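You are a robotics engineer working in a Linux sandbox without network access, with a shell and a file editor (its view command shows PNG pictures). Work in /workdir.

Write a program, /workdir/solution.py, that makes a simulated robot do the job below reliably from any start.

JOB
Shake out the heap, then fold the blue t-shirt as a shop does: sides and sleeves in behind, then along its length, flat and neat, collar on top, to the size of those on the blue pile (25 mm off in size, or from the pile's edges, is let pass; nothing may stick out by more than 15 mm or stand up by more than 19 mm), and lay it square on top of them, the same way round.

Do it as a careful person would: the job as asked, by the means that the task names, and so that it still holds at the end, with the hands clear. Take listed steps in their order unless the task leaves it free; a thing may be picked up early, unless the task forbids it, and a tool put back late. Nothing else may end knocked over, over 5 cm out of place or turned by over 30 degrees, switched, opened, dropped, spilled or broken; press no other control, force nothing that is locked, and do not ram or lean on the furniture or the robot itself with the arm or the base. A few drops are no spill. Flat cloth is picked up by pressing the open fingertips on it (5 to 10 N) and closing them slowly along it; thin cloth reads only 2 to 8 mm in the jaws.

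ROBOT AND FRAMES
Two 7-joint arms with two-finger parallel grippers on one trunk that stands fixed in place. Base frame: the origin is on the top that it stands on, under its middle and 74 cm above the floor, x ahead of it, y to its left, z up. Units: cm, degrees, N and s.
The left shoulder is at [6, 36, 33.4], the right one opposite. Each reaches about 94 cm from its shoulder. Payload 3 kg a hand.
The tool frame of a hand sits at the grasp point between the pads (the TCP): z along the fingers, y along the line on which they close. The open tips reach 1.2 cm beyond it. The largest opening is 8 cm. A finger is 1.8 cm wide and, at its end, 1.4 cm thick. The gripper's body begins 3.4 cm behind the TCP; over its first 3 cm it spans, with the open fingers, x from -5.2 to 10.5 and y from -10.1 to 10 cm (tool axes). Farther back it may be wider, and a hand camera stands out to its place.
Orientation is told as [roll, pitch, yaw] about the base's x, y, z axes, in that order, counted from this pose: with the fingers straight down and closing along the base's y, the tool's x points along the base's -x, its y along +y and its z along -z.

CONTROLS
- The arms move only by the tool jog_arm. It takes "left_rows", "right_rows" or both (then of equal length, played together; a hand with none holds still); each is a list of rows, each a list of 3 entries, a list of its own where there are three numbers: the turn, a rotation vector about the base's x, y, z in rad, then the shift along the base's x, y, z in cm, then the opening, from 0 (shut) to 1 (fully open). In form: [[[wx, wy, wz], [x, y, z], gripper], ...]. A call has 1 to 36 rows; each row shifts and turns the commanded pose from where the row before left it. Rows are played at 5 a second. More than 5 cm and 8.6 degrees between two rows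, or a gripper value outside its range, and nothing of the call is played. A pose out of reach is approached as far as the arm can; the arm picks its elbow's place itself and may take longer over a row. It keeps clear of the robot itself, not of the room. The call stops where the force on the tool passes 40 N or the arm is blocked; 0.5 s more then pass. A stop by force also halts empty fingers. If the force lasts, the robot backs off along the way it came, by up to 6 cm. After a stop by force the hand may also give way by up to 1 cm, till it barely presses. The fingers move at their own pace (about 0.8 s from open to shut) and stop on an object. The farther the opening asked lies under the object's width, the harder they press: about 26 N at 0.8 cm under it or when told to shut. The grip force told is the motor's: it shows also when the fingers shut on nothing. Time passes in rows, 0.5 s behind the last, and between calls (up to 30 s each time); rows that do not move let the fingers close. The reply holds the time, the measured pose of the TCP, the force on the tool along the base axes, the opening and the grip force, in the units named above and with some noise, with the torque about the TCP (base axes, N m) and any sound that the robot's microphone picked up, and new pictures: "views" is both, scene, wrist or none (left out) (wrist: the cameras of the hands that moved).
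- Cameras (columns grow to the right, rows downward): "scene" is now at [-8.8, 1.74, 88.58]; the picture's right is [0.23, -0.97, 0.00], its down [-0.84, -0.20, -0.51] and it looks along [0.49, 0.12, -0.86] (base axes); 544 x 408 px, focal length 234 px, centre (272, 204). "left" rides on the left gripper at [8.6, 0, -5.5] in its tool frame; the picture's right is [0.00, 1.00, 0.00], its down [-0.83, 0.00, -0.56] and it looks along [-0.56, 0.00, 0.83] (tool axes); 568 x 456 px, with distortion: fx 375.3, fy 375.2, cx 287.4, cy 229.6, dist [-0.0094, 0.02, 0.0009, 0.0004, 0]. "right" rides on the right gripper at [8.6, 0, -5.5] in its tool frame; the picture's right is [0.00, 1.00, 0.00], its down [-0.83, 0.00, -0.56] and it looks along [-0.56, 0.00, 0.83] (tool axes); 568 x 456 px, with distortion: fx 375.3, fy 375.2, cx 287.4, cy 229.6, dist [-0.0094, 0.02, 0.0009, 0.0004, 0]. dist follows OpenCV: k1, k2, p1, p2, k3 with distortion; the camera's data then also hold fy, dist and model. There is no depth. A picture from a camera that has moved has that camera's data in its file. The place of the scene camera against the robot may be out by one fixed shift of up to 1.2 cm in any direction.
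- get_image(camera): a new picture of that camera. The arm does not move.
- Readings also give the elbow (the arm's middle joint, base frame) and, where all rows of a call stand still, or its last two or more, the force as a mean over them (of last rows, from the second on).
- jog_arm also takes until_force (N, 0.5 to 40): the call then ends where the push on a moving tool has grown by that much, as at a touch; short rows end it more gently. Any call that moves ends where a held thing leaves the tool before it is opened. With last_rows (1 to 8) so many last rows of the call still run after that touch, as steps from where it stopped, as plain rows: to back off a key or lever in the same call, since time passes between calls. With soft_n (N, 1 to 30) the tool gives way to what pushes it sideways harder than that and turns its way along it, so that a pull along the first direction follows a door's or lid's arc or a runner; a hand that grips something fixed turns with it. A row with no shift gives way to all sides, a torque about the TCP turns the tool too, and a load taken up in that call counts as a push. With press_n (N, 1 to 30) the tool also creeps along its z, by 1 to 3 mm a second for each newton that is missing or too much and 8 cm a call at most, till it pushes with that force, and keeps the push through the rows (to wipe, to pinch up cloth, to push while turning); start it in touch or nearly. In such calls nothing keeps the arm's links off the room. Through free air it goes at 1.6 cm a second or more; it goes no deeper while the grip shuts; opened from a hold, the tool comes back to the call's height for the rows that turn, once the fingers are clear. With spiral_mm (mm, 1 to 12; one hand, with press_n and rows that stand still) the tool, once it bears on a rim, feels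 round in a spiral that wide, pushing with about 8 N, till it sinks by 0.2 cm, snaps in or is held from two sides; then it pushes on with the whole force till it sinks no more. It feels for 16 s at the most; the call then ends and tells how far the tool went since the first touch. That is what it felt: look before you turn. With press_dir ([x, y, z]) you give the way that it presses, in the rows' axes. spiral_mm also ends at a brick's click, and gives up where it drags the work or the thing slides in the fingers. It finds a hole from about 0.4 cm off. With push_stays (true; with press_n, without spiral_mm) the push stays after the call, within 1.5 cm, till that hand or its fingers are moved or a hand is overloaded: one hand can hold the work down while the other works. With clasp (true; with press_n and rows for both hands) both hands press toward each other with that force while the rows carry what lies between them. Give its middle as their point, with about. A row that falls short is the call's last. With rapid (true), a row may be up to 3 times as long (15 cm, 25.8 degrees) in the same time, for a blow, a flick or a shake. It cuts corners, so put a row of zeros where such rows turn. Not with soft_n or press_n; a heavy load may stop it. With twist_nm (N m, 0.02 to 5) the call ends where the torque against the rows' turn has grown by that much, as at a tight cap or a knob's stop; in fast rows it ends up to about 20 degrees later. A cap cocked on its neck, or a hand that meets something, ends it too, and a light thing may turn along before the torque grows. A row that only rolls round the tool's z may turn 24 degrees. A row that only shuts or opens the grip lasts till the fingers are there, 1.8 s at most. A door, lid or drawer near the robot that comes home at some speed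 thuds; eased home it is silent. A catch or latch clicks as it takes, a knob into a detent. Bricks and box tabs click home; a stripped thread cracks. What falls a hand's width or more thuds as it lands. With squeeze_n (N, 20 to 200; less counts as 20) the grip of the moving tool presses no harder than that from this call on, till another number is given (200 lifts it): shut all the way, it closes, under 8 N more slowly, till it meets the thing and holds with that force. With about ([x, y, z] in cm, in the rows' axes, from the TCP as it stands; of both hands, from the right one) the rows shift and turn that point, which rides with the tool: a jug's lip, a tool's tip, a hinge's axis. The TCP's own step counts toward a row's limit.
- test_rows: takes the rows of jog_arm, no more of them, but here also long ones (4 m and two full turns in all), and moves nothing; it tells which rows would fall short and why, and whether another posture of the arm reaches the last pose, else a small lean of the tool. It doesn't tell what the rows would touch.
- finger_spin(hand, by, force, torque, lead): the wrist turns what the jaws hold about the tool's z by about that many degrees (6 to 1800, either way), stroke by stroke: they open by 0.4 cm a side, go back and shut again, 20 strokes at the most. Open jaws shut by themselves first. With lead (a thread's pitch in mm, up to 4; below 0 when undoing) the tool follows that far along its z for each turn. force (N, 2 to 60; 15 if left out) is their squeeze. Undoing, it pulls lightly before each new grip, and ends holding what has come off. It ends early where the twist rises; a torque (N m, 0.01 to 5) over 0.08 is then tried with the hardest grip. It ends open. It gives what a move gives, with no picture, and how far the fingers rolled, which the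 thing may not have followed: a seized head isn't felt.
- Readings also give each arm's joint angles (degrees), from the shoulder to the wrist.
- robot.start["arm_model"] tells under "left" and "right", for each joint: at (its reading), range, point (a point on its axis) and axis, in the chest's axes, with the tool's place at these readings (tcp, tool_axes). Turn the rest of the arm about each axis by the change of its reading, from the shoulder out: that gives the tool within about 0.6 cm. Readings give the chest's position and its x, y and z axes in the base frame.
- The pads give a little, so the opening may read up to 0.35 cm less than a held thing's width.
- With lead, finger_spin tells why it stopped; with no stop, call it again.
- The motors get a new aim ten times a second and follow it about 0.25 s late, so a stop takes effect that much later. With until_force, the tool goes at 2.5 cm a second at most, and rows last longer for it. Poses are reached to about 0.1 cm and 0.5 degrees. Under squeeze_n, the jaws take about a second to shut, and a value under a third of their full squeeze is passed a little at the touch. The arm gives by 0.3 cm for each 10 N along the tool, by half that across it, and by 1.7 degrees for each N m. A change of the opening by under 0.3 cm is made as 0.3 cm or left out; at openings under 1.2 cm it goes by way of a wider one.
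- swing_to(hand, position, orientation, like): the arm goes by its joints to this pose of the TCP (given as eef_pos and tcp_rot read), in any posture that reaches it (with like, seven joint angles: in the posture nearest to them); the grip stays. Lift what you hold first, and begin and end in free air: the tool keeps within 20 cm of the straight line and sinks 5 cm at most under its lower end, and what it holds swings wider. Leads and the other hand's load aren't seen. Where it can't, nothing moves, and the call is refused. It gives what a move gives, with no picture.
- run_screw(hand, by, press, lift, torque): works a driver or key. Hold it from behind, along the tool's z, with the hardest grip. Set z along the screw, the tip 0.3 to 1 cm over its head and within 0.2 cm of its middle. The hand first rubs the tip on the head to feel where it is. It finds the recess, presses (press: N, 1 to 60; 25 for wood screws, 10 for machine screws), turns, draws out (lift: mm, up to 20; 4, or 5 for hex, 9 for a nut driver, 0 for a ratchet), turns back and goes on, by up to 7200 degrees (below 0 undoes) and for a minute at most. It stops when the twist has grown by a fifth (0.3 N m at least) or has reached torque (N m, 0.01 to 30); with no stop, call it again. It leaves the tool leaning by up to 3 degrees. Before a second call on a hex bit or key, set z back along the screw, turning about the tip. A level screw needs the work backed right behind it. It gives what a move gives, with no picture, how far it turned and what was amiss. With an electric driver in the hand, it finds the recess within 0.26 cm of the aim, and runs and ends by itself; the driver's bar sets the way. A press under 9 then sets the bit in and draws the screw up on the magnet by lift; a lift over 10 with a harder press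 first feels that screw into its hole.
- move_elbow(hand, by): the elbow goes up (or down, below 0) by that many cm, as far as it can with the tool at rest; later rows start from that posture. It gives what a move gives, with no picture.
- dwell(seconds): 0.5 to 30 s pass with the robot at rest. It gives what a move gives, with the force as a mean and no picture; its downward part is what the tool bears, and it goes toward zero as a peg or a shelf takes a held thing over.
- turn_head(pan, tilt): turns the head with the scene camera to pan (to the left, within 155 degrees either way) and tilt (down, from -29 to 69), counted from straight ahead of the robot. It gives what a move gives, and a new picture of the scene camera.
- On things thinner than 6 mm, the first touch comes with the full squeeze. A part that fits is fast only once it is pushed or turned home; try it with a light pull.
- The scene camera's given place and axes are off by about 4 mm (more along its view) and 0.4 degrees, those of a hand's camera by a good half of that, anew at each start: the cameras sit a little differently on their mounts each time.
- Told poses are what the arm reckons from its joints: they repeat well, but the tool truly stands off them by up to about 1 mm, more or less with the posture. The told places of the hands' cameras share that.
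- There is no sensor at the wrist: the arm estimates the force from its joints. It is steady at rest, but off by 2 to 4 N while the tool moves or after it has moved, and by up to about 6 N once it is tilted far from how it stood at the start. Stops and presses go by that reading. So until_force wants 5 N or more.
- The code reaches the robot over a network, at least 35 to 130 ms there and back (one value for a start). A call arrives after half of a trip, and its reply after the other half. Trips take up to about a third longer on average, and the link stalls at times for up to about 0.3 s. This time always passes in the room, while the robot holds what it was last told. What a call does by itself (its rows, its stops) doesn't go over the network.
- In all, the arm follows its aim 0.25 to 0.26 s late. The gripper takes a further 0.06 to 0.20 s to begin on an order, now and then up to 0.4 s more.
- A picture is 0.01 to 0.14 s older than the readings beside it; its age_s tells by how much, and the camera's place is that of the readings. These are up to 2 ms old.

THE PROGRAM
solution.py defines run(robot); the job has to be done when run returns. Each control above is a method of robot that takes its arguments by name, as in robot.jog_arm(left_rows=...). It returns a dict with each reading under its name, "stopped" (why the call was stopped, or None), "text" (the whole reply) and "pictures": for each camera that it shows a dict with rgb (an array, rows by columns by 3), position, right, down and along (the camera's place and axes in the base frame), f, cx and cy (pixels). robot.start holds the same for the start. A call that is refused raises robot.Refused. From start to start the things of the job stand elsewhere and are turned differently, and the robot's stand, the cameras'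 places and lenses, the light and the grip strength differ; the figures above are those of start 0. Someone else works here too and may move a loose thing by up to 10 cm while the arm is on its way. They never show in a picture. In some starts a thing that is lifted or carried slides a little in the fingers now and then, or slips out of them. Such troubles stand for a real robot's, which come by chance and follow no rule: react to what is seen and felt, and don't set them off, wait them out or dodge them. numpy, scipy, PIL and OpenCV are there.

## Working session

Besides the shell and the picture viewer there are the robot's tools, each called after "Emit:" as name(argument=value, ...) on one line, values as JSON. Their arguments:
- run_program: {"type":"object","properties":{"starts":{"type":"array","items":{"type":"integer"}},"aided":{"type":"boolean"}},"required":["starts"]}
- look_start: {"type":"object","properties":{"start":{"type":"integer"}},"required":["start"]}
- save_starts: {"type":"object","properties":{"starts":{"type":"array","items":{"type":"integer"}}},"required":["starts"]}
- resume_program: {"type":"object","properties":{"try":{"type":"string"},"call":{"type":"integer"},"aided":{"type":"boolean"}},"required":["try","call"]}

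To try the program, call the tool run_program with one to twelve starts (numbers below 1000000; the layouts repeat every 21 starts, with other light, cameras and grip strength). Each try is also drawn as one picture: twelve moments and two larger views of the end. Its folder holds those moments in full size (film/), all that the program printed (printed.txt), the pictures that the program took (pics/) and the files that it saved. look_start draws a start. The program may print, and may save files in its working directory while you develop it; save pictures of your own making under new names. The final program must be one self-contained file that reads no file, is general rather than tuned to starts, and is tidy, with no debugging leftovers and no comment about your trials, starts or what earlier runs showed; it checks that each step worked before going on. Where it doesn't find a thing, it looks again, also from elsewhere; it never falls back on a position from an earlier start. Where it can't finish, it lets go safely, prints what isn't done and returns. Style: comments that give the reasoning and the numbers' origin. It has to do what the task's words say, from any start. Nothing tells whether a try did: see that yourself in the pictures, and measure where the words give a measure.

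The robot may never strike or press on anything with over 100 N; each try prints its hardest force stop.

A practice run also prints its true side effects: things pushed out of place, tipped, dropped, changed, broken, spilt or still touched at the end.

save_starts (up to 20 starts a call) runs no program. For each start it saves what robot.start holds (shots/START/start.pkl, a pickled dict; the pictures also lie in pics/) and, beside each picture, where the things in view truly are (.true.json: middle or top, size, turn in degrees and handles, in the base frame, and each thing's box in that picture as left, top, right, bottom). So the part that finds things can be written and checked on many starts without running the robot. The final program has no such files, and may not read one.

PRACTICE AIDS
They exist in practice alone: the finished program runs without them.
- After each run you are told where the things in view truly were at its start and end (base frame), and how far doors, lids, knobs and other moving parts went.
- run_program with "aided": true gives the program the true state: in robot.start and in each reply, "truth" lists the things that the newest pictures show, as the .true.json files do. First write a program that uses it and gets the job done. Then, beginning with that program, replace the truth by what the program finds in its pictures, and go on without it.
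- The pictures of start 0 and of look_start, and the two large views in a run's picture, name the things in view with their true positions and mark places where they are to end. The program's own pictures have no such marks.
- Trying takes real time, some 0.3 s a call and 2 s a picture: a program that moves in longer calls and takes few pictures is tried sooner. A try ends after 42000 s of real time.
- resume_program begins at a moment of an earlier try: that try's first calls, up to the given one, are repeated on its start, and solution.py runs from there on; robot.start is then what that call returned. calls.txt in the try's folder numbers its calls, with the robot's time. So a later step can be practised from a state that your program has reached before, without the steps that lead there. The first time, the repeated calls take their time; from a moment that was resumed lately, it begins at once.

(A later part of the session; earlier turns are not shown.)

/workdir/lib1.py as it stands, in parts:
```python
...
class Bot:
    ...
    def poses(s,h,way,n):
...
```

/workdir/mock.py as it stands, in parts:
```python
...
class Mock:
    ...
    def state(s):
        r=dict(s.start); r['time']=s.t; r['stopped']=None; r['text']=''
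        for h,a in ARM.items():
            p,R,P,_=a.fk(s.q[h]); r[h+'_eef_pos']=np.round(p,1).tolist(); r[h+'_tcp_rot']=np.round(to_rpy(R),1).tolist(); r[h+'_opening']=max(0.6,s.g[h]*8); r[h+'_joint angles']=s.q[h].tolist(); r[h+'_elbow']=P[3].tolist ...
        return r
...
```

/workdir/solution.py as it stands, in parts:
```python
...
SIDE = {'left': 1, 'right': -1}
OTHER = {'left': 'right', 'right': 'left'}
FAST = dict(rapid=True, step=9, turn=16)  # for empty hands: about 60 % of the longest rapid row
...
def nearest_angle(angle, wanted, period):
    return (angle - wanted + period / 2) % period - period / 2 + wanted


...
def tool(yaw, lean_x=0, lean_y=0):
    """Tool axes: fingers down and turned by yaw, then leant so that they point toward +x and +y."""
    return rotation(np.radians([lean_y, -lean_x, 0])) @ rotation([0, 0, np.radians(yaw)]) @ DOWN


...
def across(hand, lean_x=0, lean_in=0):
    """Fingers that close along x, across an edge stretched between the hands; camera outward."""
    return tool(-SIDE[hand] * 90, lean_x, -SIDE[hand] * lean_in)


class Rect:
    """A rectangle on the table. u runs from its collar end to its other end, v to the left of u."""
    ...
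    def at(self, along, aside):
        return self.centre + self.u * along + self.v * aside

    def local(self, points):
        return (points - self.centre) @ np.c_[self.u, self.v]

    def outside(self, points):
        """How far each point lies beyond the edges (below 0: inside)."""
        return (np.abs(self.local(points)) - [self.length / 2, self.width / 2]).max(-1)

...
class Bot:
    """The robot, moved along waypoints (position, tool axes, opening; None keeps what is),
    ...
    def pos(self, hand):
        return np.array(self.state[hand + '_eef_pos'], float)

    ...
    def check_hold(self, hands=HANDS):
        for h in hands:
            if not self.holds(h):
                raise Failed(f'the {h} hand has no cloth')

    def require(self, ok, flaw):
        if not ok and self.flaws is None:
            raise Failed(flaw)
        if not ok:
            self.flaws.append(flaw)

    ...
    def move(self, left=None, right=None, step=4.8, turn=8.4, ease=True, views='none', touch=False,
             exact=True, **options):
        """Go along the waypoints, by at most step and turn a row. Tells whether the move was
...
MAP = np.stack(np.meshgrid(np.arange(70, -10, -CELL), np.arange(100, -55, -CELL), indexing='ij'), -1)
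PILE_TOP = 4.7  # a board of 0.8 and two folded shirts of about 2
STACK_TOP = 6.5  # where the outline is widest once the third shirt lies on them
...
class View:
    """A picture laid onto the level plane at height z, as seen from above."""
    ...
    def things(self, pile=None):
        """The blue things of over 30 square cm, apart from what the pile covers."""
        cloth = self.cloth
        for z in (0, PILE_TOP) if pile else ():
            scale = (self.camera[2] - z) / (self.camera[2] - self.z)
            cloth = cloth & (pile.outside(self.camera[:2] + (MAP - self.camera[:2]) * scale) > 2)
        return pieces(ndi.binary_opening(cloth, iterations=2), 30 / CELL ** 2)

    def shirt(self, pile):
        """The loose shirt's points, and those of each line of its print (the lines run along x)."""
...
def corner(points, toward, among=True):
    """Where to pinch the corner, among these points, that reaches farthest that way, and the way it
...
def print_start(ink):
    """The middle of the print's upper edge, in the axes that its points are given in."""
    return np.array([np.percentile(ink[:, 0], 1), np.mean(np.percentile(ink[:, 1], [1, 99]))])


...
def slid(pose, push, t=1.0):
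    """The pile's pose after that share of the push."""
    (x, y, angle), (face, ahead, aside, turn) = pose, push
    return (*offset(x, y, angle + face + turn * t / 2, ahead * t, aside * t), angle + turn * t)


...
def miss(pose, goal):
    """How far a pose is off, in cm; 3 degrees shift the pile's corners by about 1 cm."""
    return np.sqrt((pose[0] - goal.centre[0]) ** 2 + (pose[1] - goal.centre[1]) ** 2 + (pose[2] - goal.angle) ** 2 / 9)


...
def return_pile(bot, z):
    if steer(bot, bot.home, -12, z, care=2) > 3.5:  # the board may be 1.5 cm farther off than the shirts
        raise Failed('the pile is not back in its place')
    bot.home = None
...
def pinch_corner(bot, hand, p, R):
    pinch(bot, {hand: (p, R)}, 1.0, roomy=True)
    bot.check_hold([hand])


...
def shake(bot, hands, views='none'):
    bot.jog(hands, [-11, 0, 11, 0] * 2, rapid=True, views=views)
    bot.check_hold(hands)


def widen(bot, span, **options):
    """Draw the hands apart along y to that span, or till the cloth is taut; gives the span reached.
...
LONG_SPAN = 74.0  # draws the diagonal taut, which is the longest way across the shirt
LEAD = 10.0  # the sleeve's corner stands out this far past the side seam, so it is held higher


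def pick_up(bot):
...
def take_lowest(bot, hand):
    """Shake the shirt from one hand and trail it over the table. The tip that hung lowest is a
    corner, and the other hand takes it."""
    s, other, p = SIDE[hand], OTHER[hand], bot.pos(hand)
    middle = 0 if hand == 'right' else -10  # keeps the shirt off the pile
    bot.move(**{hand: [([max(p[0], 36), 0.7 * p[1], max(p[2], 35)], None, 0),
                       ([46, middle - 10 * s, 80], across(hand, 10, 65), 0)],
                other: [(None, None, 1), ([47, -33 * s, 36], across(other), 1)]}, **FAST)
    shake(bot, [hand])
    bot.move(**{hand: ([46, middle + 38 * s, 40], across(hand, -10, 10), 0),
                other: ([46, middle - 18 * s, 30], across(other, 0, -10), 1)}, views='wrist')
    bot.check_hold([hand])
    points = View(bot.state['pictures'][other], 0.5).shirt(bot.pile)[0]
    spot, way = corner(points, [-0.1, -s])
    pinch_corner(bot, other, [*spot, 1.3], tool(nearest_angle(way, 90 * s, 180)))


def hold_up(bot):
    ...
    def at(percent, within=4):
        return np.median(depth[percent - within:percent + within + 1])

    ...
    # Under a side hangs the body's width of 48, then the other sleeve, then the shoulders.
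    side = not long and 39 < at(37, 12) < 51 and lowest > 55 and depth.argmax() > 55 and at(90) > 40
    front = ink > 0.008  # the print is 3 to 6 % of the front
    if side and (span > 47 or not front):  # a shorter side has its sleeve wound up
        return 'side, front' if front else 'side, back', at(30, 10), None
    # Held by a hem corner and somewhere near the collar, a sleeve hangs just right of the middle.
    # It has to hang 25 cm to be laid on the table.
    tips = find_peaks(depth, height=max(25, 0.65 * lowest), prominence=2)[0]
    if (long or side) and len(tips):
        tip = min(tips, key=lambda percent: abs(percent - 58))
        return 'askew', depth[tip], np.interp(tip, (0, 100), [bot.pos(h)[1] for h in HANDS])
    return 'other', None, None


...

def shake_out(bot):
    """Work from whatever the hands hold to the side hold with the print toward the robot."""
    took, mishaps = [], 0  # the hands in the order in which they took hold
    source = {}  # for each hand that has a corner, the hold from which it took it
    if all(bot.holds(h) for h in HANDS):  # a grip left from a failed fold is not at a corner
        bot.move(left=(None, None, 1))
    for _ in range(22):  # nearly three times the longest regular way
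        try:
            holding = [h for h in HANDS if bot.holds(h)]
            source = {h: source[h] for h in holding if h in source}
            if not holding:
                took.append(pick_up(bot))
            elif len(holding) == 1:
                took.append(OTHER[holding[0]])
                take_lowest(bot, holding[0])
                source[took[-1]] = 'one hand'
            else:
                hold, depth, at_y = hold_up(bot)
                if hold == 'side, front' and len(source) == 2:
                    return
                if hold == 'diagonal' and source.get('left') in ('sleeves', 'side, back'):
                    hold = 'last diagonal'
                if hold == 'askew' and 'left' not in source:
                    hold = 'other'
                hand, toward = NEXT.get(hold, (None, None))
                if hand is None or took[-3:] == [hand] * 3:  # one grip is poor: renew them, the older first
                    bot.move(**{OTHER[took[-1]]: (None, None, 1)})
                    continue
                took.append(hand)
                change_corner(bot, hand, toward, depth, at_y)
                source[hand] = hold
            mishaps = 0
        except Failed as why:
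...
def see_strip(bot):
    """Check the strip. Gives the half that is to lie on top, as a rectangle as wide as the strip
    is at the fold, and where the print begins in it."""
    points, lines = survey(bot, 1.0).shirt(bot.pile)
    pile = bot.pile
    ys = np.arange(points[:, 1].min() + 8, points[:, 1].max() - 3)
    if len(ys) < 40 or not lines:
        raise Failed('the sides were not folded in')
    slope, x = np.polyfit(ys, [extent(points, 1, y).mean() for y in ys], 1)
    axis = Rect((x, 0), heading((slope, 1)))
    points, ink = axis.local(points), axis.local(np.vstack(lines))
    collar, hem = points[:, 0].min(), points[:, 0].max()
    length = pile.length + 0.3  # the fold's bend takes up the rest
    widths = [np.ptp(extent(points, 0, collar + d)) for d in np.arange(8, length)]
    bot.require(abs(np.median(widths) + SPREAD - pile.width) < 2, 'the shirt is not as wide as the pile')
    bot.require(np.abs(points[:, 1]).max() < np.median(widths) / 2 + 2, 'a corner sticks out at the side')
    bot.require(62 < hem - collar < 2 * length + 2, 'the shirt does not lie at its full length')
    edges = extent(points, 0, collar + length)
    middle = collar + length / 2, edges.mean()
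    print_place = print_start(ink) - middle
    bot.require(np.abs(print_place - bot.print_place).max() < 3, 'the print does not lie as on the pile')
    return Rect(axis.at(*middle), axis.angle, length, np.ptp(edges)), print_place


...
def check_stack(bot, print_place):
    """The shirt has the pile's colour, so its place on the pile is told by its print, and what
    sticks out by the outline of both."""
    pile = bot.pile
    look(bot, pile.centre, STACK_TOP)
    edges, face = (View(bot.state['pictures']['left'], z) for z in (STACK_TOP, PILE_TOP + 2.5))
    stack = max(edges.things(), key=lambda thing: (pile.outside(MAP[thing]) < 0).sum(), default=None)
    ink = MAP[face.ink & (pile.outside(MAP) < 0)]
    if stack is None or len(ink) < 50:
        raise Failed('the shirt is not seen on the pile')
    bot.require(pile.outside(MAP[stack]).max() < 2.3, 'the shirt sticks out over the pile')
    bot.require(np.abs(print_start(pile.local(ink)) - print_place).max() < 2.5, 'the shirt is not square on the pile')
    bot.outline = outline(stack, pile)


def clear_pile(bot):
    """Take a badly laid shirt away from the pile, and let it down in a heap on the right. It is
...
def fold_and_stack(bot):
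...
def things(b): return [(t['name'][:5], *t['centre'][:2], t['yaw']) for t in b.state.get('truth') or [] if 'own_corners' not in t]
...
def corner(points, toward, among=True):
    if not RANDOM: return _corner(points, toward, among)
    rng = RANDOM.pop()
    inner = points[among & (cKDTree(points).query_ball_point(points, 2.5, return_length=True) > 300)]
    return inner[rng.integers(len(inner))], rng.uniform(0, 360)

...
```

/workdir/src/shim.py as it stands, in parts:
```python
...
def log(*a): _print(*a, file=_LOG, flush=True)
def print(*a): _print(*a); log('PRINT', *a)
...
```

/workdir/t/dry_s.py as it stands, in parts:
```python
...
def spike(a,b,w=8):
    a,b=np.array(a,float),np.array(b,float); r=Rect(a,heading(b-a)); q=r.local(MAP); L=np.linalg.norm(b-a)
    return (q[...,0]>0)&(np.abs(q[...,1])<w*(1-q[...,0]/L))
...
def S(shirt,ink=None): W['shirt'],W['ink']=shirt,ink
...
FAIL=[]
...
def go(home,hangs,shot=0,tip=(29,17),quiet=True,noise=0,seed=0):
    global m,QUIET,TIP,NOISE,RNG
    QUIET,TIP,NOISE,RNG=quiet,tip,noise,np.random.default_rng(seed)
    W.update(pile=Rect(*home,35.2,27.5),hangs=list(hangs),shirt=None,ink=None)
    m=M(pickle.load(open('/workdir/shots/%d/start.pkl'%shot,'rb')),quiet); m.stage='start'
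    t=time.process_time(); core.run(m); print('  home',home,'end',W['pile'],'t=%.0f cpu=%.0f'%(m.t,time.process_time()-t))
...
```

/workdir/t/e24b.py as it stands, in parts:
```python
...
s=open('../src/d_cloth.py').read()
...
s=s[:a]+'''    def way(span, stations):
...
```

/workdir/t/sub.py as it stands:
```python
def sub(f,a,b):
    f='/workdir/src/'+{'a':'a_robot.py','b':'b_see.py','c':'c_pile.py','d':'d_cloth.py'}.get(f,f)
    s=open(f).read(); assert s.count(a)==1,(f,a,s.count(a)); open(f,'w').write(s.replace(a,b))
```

```bash
cd /workdir; python3 - <<'E'
import re,glob,numpy as np
out={'left':[],'right':[]}
for d in sorted(glob.glob('runs/02[3-4]_start*')):
    L=open(d+'/log.txt').read()
    for m in re.finditer(r'== take_lowest (\w+)',L):
        seg=L[m.end():]; e=re.search(r'--> pinch None \w \[ *([-\d.]+) +([-\d.]+) +([-\d.]+) *\] ([\d.]+)|PRINT',seg)
        if e and e.group(1): 
            h=re.search(r"--> hold_up \('(.*?)'|PRINT (.*)",seg)
            out[m.group(1)].append((float(e.group(2)),float(e.group(1)),(h.group(1) or h.group(2))[:4] if h else ''))
for k in out: print(k,sorted(out[k]))
E
```

```text
left [(-22.9, 44.2, 'Atte'), (-22.8, 47.0, 'aske'), (-22.1, 40.9, 'diag'), (-18.7, 44.5, 'diag'), (-18.0, 45.1, 'mirr'), (-17.2, 46.6, 'othe'), (-16.7, 37.8, 'othe'), (-14.9, 42.4, 'othe'), (-14.0, 42.7, 'diag'), (-14.0, 52.6, 'CAP'), (-13.4, 47.0, 'othe'), (-12.5, 35.4, 'mirr'), (-12.2, 42.6, 'othe'), (-11.9, 42.1, 'Atte'), (-11.3, 45.5, 'mirr'), (-11.2, 40.3, 'aske'), (-11.0, 44.1, 'othe'), (-10.2, 51.9, 'othe'), (-9.2, 47.0, 'othe'), (-8.6, 46.1, 'aske'), (-8.5, 41.0, 'aske'), (-8.2, 47.5, 'othe'), (-7.7, 47.3, 'othe'), (-6.9, 46.2, 'othe'), (-6.5, 39.7, 'diag'), (-5.3, 39.8, 'othe'), (-5.2, 44.3, 'aske'), (-4.2, 43.7, 'aske'), (-4.0, 48.4, 'aske'),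 (-3.2, 39.3, 'aske'), (-2.9, 45.7, 'othe'), (-2.5, 39.5, 'aske'), (-1.0, 45.6, 'aske'), (-0.8, 48.6, 'othe'), (0.1, 42.7, 'othe'), (0.6, 39.7, 'othe'), (16.3, 49.6, 'othe')]
right [(-26.1, 43.4, 'othe'), (-25.8, 37.9, 'othe'), (-22.7, 52.3, 'othe'), (-22.0, 46.4, 'othe'), (-18.1, 41.7, 'othe'), (-17.3, 47.9, 'othe'), (-16.6, 48.3, 'othe'), (-15.7, 52.9, 'othe'), (-14.9, 42.3, 'othe'), (-13.9, 53.2, 'aske'), (-12.6, 42.7, 'othe'), (-11.9, 45.9, 'slee'), (-10.1, 44.4, 'aske'), (-9.4, 37.5, 'diag'), (-9.3, 41.2, 'othe'), (-9.0, 46.7, 'aske'), (-8.3, 48.2, 'othe'), (-8.2, 44.8, 'aske'), (-8.0, 38.6, 'slee'), (-7.6, 50.8, 'othe'), (-7.1, 39.1, 'slee'), (-6.9, 36.9, 'slee'), (-6.9, 43.6, 'aske'), (-6.8, 48.4, 'othe'), (-6.4, 48.1, 'othe'), (-6.2, 48.9, 'diag'), (-6.0, 46.2, 'aske'), (-4.9, 46.7, 'diag'), (-4.8, 42.7, 'aske'), (-4.8, 50.1, 'diag'), (-4.8, 50.7, 'diag'), (-4.6, 45.5, 'othe'), (-4.5, 49.4, 'aske'), (-4.4, 48.4, 'diag'), (-4.3, 50.0, 'diag'), (-4.2, 47.6, 'diag'), (-3.9, 48.1, 'diag'), (-3.5, 48.1, 'diag'), (-3.0, 46.9, 'diag'), (-3.0, 50.9, 'aske'), (-2.8, 45.9, 'othe'), (-2.6, 46.6, 'diag'), (-2.5, 48.4, 'diag'), (-2.4, 49.3, 'diag'), (-2.2, 48.9, 'diag'), (-2.0, 48.3, 'aske'), (-1.8, 44.9, 'aske'), (-1.8, 47.5, 'aske'), (-1.8, 47.9, 'aske'), (-1.7, 49.5, 'diag'), (-1.3, 44.0, 'othe'), (-1.2, 45.4, 'slee'), (-1.2, 47.5, 'Taki'), (-0.9, 45.5, 'othe'), (-0.7, 49.8, 'aske'), (-0.3, 44.7, 'diag'), (0.0, 44.5, 'aske'), (0.5, 47.9, 'diag'), (0.6, 56.2, 'othe'), (0.7, 50.0, 'aske'), (1.1, 48.8, 'aske'), (1.2, 48.2, 'othe'), (1.3, 40.2, 'diag'), (2.5, 45.3, 'othe'), (3.0, 53.2, 'othe'), (3.1, 52.2, 'diag'), (3.5, 42.5, 'othe'), (3.6, 40.3, 'othe'), (4.0, 44.8, 'mirr'), (4.8, 48.0, 'othe'), (5.5, 48.8, 'CAP'), (6.0, 41.9, 'diag'), (6.3, 37.1, 'othe'), (6.9, 44.9, 'diag'),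 (8.0, 35.2, 'mirr'), (13.1, 40.7, 'CAP')]
```

```bash
cd /workdir/t; python3 - <<'E'
from sub import sub
sub('d','''    s, other, p = SIDE[hand], OTHER[hand], bot.pos(hand)
    middle = 0 if hand == 'right' else -10  # keeps the shirt off the pile
    bot.move(**{hand: [([max(p[0], 36), 0.7 * p[1], max(p[2], 35)], None, 0),
                       ([46, middle - 10 * s, 80], across(hand, 10, 65), 0)],
                other: [(None, None, 1), ([47, -33 * s, 36], across(other), 1)]}, **FAST)
    shake(bot, [hand])
    bot.move(**{hand: ([46, middle + 38 * s, 40], across(hand, -10, 10), 0),
                other: ([46, middle - 18 * s, 30], across(other, 0, -10), 1)}, views='wrist')
    bot.check_hold([hand])
    points = View(bot.state['pictures'][other], 0.5).shirt(bot.pile)[0]
    spot, way = corner(points, [-0.1, -s])
    pinch_corner(bot, other, [*spot, 1.3], tool(nearest_angle(way, 90 * s, 180)))
''','''    s, other = SIDE[hand], OTHER[hand]
    p, q = bot.pos(hand), bot.pos(other)
    middle = 0 if hand == 'right' else -10  # keeps the shirt off the pile
    aside = [47, -33 * s, 36], across(other), 1
    bot.move(**{hand: [([max(p[0], 36), 0.7 * p[1], max(p[2], 35)], None, 0),
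                       ([46, middle - 10 * s, 80], across(hand, 10, 65), 0)],
                other: [([q[0], -s * max(-s * q[1], 20), max(q[2], 15)], None, 1), aside]}, **FAST)
    shake(bot, [hand])
    for z in (40, 12):  # from a corner the shirt hangs 75 cm, from its middle only 35
        if z < 40:
            bot.move(**{hand: ([46, middle - 5 * s, z + 40], None, 0), other: aside})
        bot.move(**{hand: ([46, middle + 38 * s, z], across(hand, -10, 10), 0),
                    other: ([46, middle - 18 * s, 30], across(other, 0, -10), 1)}, views='wrist')
        bot.check_hold([hand])
        view = View(bot.state['pictures'][other], 0.5)
        if any((s * (bot.pos(hand)[1] - MAP[thing][:, 1])).max() > 25 for thing in view.things(bot.pile)[:1]):
            break  # enough of it lies on the table to tell the tip
    spot, way = corner(view.shirt(bot.pile)[0], [-0.1, -s])
    pinch_corner(bot, other, [*spot, 1.3], tool(nearest_angle(way, 90 * s, 180)))
''')
sub('d','''    if (long or side) and len(tips):''','''    if long and len(tips):''')
sub('d','''def shake_out(bot):
''','''def trusted(hold, source):
    """What a hold counts as, given the holds from which the hands took their corners. Only hanging
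    from both sleeves opens all creases, so a side counts only at the end of the way from there."""
    opened = source.get('left') in ('sleeves', 'side, back')
    if hold == 'diagonal' and opened:
        return 'last diagonal'
    if hold.startswith('side') and not (opened and source.get('right') == 'last diagonal'):
        return 'other'
    if hold == 'askew' and ('left' not in source or source.get('right', 'one hand') != 'one hand'):
        return 'other'  # the right hand's grip is the surer one
    return hold


def shake_out(bot):
''')
sub('d','''    for _ in range(22):  # nearly three times the longest regular way
''','''    while mishaps < 6 and bot.state['time'] < TIME_UP:
''')
sub('d','''                if hold == 'side, front' and len(source) == 2:
                    return
                if hold == 'diagonal' and source.get('left') in ('sleeves', 'side, back'):
                    hold = 'last diagonal'
                if hold == 'askew' and 'left' not in source:
                    hold = 'other'
''','''                hold = trusted(hold, source)
                print('Shaken in the hold:', hold)
                if hold == 'side, front':
                    return
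''')
sub('d','''LEAD = 10.0  # the sleeve's corner stands out this far past the side seam, so it is held higher
''','''LEAD = 10.0  # the sleeve's corner stands out this far past the side seam, so it is held higher
TIME_UP = 1700  # s, about four times what the whole job takes; no new grip is sought after that
''')
sub('d','''    return Rect(axis.at(*middle), axis.angle, length, np.ptp(edges)), print_place
''','''    print(f'The sides are folded in to {np.median(widths):.1f} cm.')
    return Rect(axis.at(*middle), axis.angle, length, np.ptp(edges)), print_place
''')
sub('d','''    bot.require(pile.outside(MAP[stack]).max() < 2.3, 'the shirt sticks out over the pile')
    bot.require(np.abs(print_start(pile.local(ink)) - print_place).max() < 2.5, 'the shirt is not square on the pile')
''','''    over, off = pile.outside(MAP[stack]).max(), np.abs(print_start(pile.local(ink)) - print_place).max()
    print(f'The shirt lies {off:.1f} cm from its place, and up to {over:.1f} cm over the edges of the pile.')
    bot.require(over < 2.3, 'the shirt sticks out over the pile')  # the 2.5 allowed, less a cell of the map
    bot.require(off < 2.5, 'the shirt is not square on the pile')
''')
E
cd ..; ./mk; cd t; python3 - <<'E'
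from dry_s import *
import dry_s
go(((35.1,51.9),1.7),['diagonal','sleeves','diagonal','side'],noise=0.4)
print('-----')
go(((33,60),-10),['askew','side','diagonal','sleeves','diagonal','wound','other','mirrored','sleeves','diagonal','side-','diagonal','side'],noise=0.4,shot=3)
print('----- short hang')
import solution as core
n=[0]
_mv=core.Bot.move
def mv(s,left=None,right=None,**k):
    r=_mv(s,left,right,**k)
    if dry_s.m.stage=='take_lowest' and k.get('views')=='wrist':
        h='right' if s.grip['right']==0 else 'left'
        print('trail',h,s.pos(h))
        if s.pos(h)[2]>30: S(None)
        else: S(spike((46,-35),(47,-15)) if h=='right' else spike((46,25),(48,5)))
    return r
core.Bot.move=mv
go(((33,50),10),['other','other','other','diagonal','sleeves','diagonal','side'],noise=0.4,shot=5)
E
```

```text
Shaken in the hold: diagonal
Shaken in the hold: sleeves
Shaken in the hold: last diagonal
Shaken in the hold: side, front
The sides are folded in to 24.8 cm.
   push [90.  13.  -2.2 33.8] -> Rect(33.0 65.0 a=36.3 35.2x27.5)
   push [270.   17.   -2.9  22.1] -> Rect(43.5 51.0 a=58.7 35.2x27.5)
   push [-180.    26.5    5.3   31.1] -> Rect(42.0 24.4 a=89.2 35.2x27.5)
The shirt lies 0.2 cm from its place, and up to 0.0 cm over the edges of the pile.
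   push [  0.   17.    0.  -22.1] -> Rect(44.9 40.7 a=67.1 35.2x27.5)
   push [ 90.   21.   -3.6 -44.9] -> Rect(31.8 58.0 a=20.8 35.2x27.5)
   push [-90.    6.5   1.3 -18.5] -> Rect(33.9 51.6 a=1.3 35.2x27.5)
The shirt lies folded on the pile.
  home ((35.1, 51.9), 1.7) end Rect(33.9 51.6 a=1.3 35.2x27.5) t=264 cpu=14
-----
Shaken in the hold: askew
Shaken in the hold: other
Shaken in the hold: diagonal
Shaken in the hold: sleeves
Shaken in the hold: last diagonal
Shaken in the hold: other
Shaken in the hold: other
Shaken in the hold: mirrored
Shaken in the hold: sleeves
Shaken in the hold: last diagonal
Shaken in the hold: side, back
Shaken in the hold: last diagonal
Shaken in the hold: side, front
The sides are folded in to 24.8 cm.
   push [90.   7.  -1.2 18.2] -> Rect(34.2 67.0 a=9.2 35.2x27.5)
   push [270.   17.    0.   44.2] -> Rect(43.1 52.3 a=54.1 35.2x27.5)
   push [-180.    27.4    5.5   35.7] -> Rect(40.4 24.9 a=89.2 35.2x27.5)
The shirt lies 0.3 cm from its place, and up to 0.1 cm over the edges of the pile.
   push [  0.   17.   -2.9 -22.1] -> Rect(46.3 40.7 a=67.1 35.2x27.5)
   push [ 90.    7.    0.  -18.2] -> Rect(39.4 44.4 a=47.4 35.2x27.5)
   push [270.   10.    1.7 -26. ] -> Rect(46.2 36.8 a=21.2 35.2x27.5)
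   push [ 90.   21.    3.6 -27.3] -> Rect(40.0 57.5 a=-6.0 35.2x27.5)
   push [180.    7.4  -1.5  -3.5] -> Rect(33.4 59.6 a=-9.4 35.2x27.5)
The shirt lies folded on the pile.
  home ((33, 60), -10) end Rect(33.4 59.6 a=-9.4 35.2x27.5) t=491 cpu=24
----- short hang
trail right [ 46. -38.  40.]
trail right [ 46. -38.  12.]
Shaken in the hold: other
trail left [46. 28. 40.]
trail left [46. 28. 12.]
Shaken in the hold: other
trail right [ 46. -38.  40.]
trail right [ 46. -38.  12.]
Shaken in the hold: other
trail left [46. 28. 40.]
trail left [46. 28. 12.]
Shaken in the hold: diagonal
Shaken in the hold: sleeves
Shaken in the hold: last diagonal
Shaken in the hold: side, front
The sides are folded in to 24.8 cm.
   push [90.  17.  -2.9 22.1] -> Rect(29.6 66.8 a=32.7 35.2x27.5)
   push [270.   21.    0.   27.3] -> Rect(44.8 51.9 a=60.3 35.2x27.5)
   push [-180.    27.8    4.5   30. ] -> Rect(42.5 24.2 a=89.2 35.2x27.5)
The shirt lies 0.2 cm from its place, and up to 0.0 cm over the edges of the pile.
   push [  0.   17.    2.9 -22.1] -> Rect(42.7 41.2 a=67.1 35.2x27.5)
   push [270.    4.   -0.7  -5.2] -> Rect(45.0 38.7 a=60.2 35.2x27.5)
   push [ 90.   16.    3.2 -50. ] -> Rect(32.8 49.8 a=9.4 35.2x27.5)
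The shirt lies folded on the pile.
  home ((33, 50), 10) end Rect(32.8 49.8 a=9.4 35.2x27.5) t=377 cpu=15
```

```bash
cd /workdir/t; python3 - <<'E'
from sub import sub
sub('d','''def fold_and_stack(bot):
''','''def fold_and_stack(bot):
    """One attempt at the job, up to the shirt lying on the pile. Gives where its print begins."""
''')
sub('d','''        clear_pile(bot)
        raise
''','''        clear_pile(bot)
        raise
    return print_place
''')
sub('d','''    bot, undone, z = Bot(robot), [], PILE_TOP
''','''    bot, undone, print_place = Bot(robot), [], None
''')
sub('d','''                fold_and_stack(bot)
                z = STACK_TOP
''','''                print_place = fold_and_stack(bot)
''')
sub('d','''            return_pile(bot, z)
''','''            return_pile(bot, PILE_TOP if print_place is None else STACK_TOP)
        if not undone:
            check_stack(bot, print_place)  # the pushes may have shifted it
''')
E
cd ..; ./mk; cd t; python3 - <<'E'
from dry_s import *
go(((35.1,51.9),1.7),['diagonal','sleeves','diagonal','side'],noise=0.4)
print('----')
FAIL.append(1)
go(((33,60),-10),['diagonal','sleeves','diagonal','side']*2,noise=0.4,shot=3)
print('----')
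FAIL.extend([1]*4)
go(((33,55),5),['diagonal','sleeves','diagonal','side']*4,noise=0.4,shot=6)
E
cd ..; python3 -m pyflakes solution.py; awk 'length>120{print FILENAME": "FNR": "length}' solution.py; grep -n -i -E "trial|start [0-9]|truth|debug|log\(" solution.py; wc -l solution.py
```

```text
Shaken in the hold: diagonal
Shaken in the hold: sleeves
Shaken in the hold: last diagonal
Shaken in the hold: side, front
The sides are folded in to 24.8 cm.
   push [90.  13.  -2.2 33.8] -> Rect(33.0 65.0 a=36.3 35.2x27.5)
   push [270.   17.   -2.9  22.1] -> Rect(43.5 51.0 a=58.7 35.2x27.5)
   push [-180.    26.5    5.3   31.1] -> Rect(42.0 24.4 a=89.2 35.2x27.5)
The shirt lies 0.2 cm from its place, and up to 0.0 cm over the edges of the pile.
   push [  0.   17.    0.  -22.1] -> Rect(44.9 40.7 a=67.1 35.2x27.5)
   push [ 90.   21.   -3.6 -44.9] -> Rect(31.8 58.0 a=20.8 35.2x27.5)
   push [-90.    6.5   1.3 -18.5] -> Rect(33.9 51.6 a=1.3 35.2x27.5)
The shirt lies 0.1 cm from its place, and up to 0.1 cm over the edges of the pile.
The shirt lies folded on the pile.
  home ((35.1, 51.9), 1.7) end Rect(33.9 51.6 a=1.3 35.2x27.5) t=265 cpu=15
----
Shaken in the hold: diagonal
Shaken in the hold: sleeves
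Shaken in the hold: last diagonal
Shaken in the hold: side, front
The sides are folded in to 24.8 cm.
   push [90.   7.  -1.2 18.2] -> Rect(34.2 67.0 a=9.2 35.2x27.5)
   push [270.   17.    0.   44.2] -> Rect(43.1 52.3 a=54.1 35.2x27.5)
   push [-180.    27.4    5.5   35.7] -> Rect(40.4 24.9 a=89.2 35.2x27.5)
clear_pile    t=240 right [ 40. -24.  14.] q [ 18   2  -1 147   8  56 -80] min x -5 min y -41 q4 156 WALL 
Attempt 1 failed: forced
   push [  0.   17.   -2.9 -22.1] -> Rect(46.3 40.7 a=67.1 35.2x27.5)
   push [ 90.    7.    1.2 -18.2] -> Rect(38.8 43.5 a=47.2 35.2x27.5)
   push [ 90.   13.    0.  -33.8] -> Rect(31.9 54.4 a=13.2 35.2x27.5)
   push [90.  13.  -2.2  0. ] -> Rect(31.2 68.0 a=13.5 35.2x27.5)
   push [-90.    7.9   1.4 -23.2] -> Rect(33.5 59.8 a=-9.4 35.2x27.5)
Shaken in the hold: diagonal
Shaken in the hold: sleeves
Shaken in the hold: last diagonal
Shaken in the hold: side, front
The sides are folded in to 24.8 cm.
   push [90.   7.  -1.2 18.2] -> Rect(35.0 66.9 a=8.1 35.2x27.5)
   push [270.   17.    0.   44.2] -> Rect(43.1 52.0 a=52.4 35.2x27.5)
   push [270.    4.   -0.7   5.2] -> Rect(45.5 49.1 a=57.2 35.2x27.5)
   push [-180.    25.2    3.8   33. ] -> Rect(42.2 23.9 a=90.4 35.2x27.5)
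The shirt lies 0.3 cm from its place, and up to 0.1 cm over the edges of the pile.
   push [  0.   21.    0.  -27.3] -> Rect(46.6 44.4 a=64.5 35.2x27.5)
   push [ 90.   17.    2.9 -44.2] -> Rect(33.6 54.3 a=22.2 35.2x27.5)
   push [90.  13.  -2.2  0. ] -> Rect(31.2 67.4 a=22.8 35.2x27.5)
   push [270.   13.    2.2 -33.8] -> Rect(34.6 55.2 a=-7.9 35.2x27.5)
   push [270.    2.   -0.3  -4.3] -> Rect(34.6 53.8 a=-11.4 35.2x27.5)
   push [90.   5.8  1.2  1.4] -> Rect(34.0 59.6 a=-8.4 35.2x27.5)
The shirt lies 0.2 cm from its place, and up to 0.2 cm over the edges of the pile.
The shirt lies folded on the pile.
  home ((33, 60), -10) end Rect(34.0 59.6 a=-8.4 35.2x27.5) t=634 cpu=43
----
Shaken in the hold: diagonal
Shaken in the hold: sleeves
Shaken in the hold: last diagonal
Shaken in the hold: side, front
The sides are folded in to 24.8 cm.
   push [90.  10.  -1.7 26. ] -> Rect(31.5 64.9 a=31.8 35.2x27.5)
   push [270.   21.    0.   27.3] -> Rect(46.5 49.9 a=59.6 35.2x27.5)
   push [-180.    26.3    2.5   30.4] -> Rect(42.5 24.2 a=89.2 35.2x27.5)
Attempt 1 failed: forced
   push [  0.   21.    3.6 -27.3] -> Rect(43.7 45.2 a=62.1 35.2x27.5)
   push [ 90.   21.   -3.6 -44.9] -> Rect(32.0 63.5 a=15.8 35.2x27.5)
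   push [-90.    8.6  -0.7 -11.1] -> Rect(32.6 54.7 a=4.6 35.2x27.5)
Shaken in the hold: diagonal
Shaken in the hold: sleeves
Shaken in the hold: last diagonal
Shaken in the hold: side, front
The sides are folded in to 24.8 cm.
   push [90.  10.  -1.7 26. ] -> Rect(31.3 65.2 a=30.4 35.2x27.5)
   push [270.   21.    0.   27.3] -> Rect(46.5 49.8 a=58.1 35.2x27.5)
   push [-180.    26.2    2.7   31.7] -> Rect(42.4 23.9 a=89.1 35.2x27.5)
Attempt 2 failed: forced
   push [  0.   21.    3.6 -27.3] -> Rect(43.8 45.0 a=62.1 35.2x27.5)
   push [ 90.   21.   -3.6 -44.9] -> Rect(32.6 63.2 a=17.1 35.2x27.5)
   push [-90.    8.3  -1.7 -11.9] -> Rect(32.9 54.8 a=5.0 35.2x27.5)
Shaken in the hold: diagonal
Shaken in the hold: sleeves
Shaken in the hold: last diagonal
Shaken in the hold: side, front
The sides are folded in to 24.8 cm.
   push [90.  10.  -1.7 26. ] -> Rect(31.2 64.8 a=31.9 35.2x27.5)
   push [270.    7.   -1.2  18.2] -> Rect(35.5 58.2 a=52.1 35.2x27.5)
   push [270.    4.    0.7   8.6] -> Rect(39.7 57.0 a=61.0 35.2x27.5)
   push [270.    4.   -0.7   5.2] -> Rect(42.8 55.1 a=68.4 35.2x27.5)
   push [-180.    30.9    5.    21.2] -> Rect(42.7 24.4 a=90.4 35.2x27.5)
Attempt 3 failed: forced
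   push [  0.   21.    3.6 -27.3] -> Rect(43.5 45.7 a=64.1 35.2x27.5)
   push [ 90.   21.   -3.6 -44.9] -> Rect(31.7 63.9 a=19.7 35.2x27.5)
   push [-90.    9.1  -0.8 -14.8] -> Rect(33.2 54.4 a=4.2 35.2x27.5)
Shaken in the hold: diagonal
Shaken in the hold: sleeves
Shaken in the hold: last diagonal
Shaken in the hold: side, front
The sides are folded in to 24.8 cm.
   push [90.  10.  -1.7 26. ] -> Rect(31.6 63.9 a=32.3 35.2x27.5)
   push [270.   17.    0.   22.1] -> Rect(43.0 51.7 a=54.0 35.2x27.5)
   push [270.    2.   -0.3   2.6] -> Rect(45.1 50.7 a=57.1 35.2x27.5)
   push [-180.    26.7    4.6   33. ] -> Rect(41.1 23.9 a=90.8 35.2x27.5)
Attempt 4 failed: forced
   push [ 0.  32.  -5.4  0. ] -> Rect(46.5 55.8 a=93.0 35.2x27.5)
   push [180.    2.    0.   -2.7] -> Rect(45.9 53.4 a=91.5 35.2x27.5)
   push [ 90.   21.   -3.6 -44.9] -> Rect(27.5 64.9 a=47.0 35.2x27.5)
   push [270.   17.    0.  -44.2] -> Rect(34.4 49.4 a=1.4 35.2x27.5)
   push [90.   4.9  1.   2.9] -> Rect(32.7 54.6 a=4.9 35.2x27.5)
Not done: the shirt is not folded and laid on the pile
  home ((33, 55), 5) end Rect(32.7 54.6 a=4.9 35.2x27.5) t=1248 cpu=60
solution.py: 658: 123
solution.py: 752: 121
solution.py: 921: 131
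solution.py: 1067: 122
413:    log = np.log(cv2.GaussianBlur(picture['rgb'].astype(np.float32), (0, 0), 0.8) + 8)
1277 solution.py
python3.13: No module named pyflakes
```

```bash
cd /workdir/t; python3 - <<'E'
from sub import sub
sub('c','''        total = cost + (last[1] + 10 * abs(last[3]) / last[1]) / 60 + care * np.maximum(miss(slid(poses, last), goal), 0.8)
''','''        left_over = np.maximum(miss(slid(poses, last), goal), 0.8)
        total = cost + (last[1] + 10 * abs(last[3]) / last[1]) / 60 + care * left_over
''')
sub('d','''    if bot.move(**{h: [(p + [0, 0, z], R, g) for z, g in steps] for h, (p, R) in poses.items()}, ease=False, touch=True):
''','''    ways = {h: [(p + [0, 0, z], R, g) for z, g in steps] for h, (p, R) in poses.items()}
    if bot.move(**ways, ease=False, touch=True):
''')
sub('d','''        stations = [(47, depth + 4, -12), (44, depth - 3, -15), (np.interp(depth, (25, 39), (33.5, 28)), max(depth - 19, 10), -42)]
''','''        x = np.interp(depth, (25, 39), (33.5, 28))  # a short tip must not be dragged out of view
        stations = [(47, depth + 4, -12), (44, depth - 3, -15), (x, max(depth - 19, 10), -42)]
''')
sub('d','''    span = widen(bot, 63.4 - 1.5 * sum(shifts.values()), views='scene')  # the line's 68, less the ends beyond the pinches
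''','''    # The line is 68 long, less the ends beyond the pinches.
    span = widen(bot, 63.4 - 1.5 * sum(shifts.values()), views='scene')
''')
E
cd ..; ./mk; cd t; python3 - <<'E' | grep -v push
from dry_s import *
go(((35.1,51.9),1.7),['askew','side','diagonal','sleeves','diagonal','side'],noise=0.4)
E
cd ..; rm -rf src_025; cp -r src src_025; md5sum solution.py
```

```text
Shaken in the hold: askew
Shaken in the hold: other
Shaken in the hold: diagonal
Shaken in the hold: sleeves
Shaken in the hold: last diagonal
Shaken in the hold: side, front
The sides are folded in to 24.8 cm.
The shirt lies 0.2 cm from its place, and up to 0.0 cm over the edges of the pile.
The shirt lies 0.1 cm from its place, and up to 0.1 cm over the edges of the pile.
The shirt lies folded on the pile.
  home ((35.1, 51.9), 1.7) end Rect(33.9 51.6 a=1.3 35.2x27.5) t=315 cpu=15
a160bdbff9921acaa842e164b1965e45  solution.py
```

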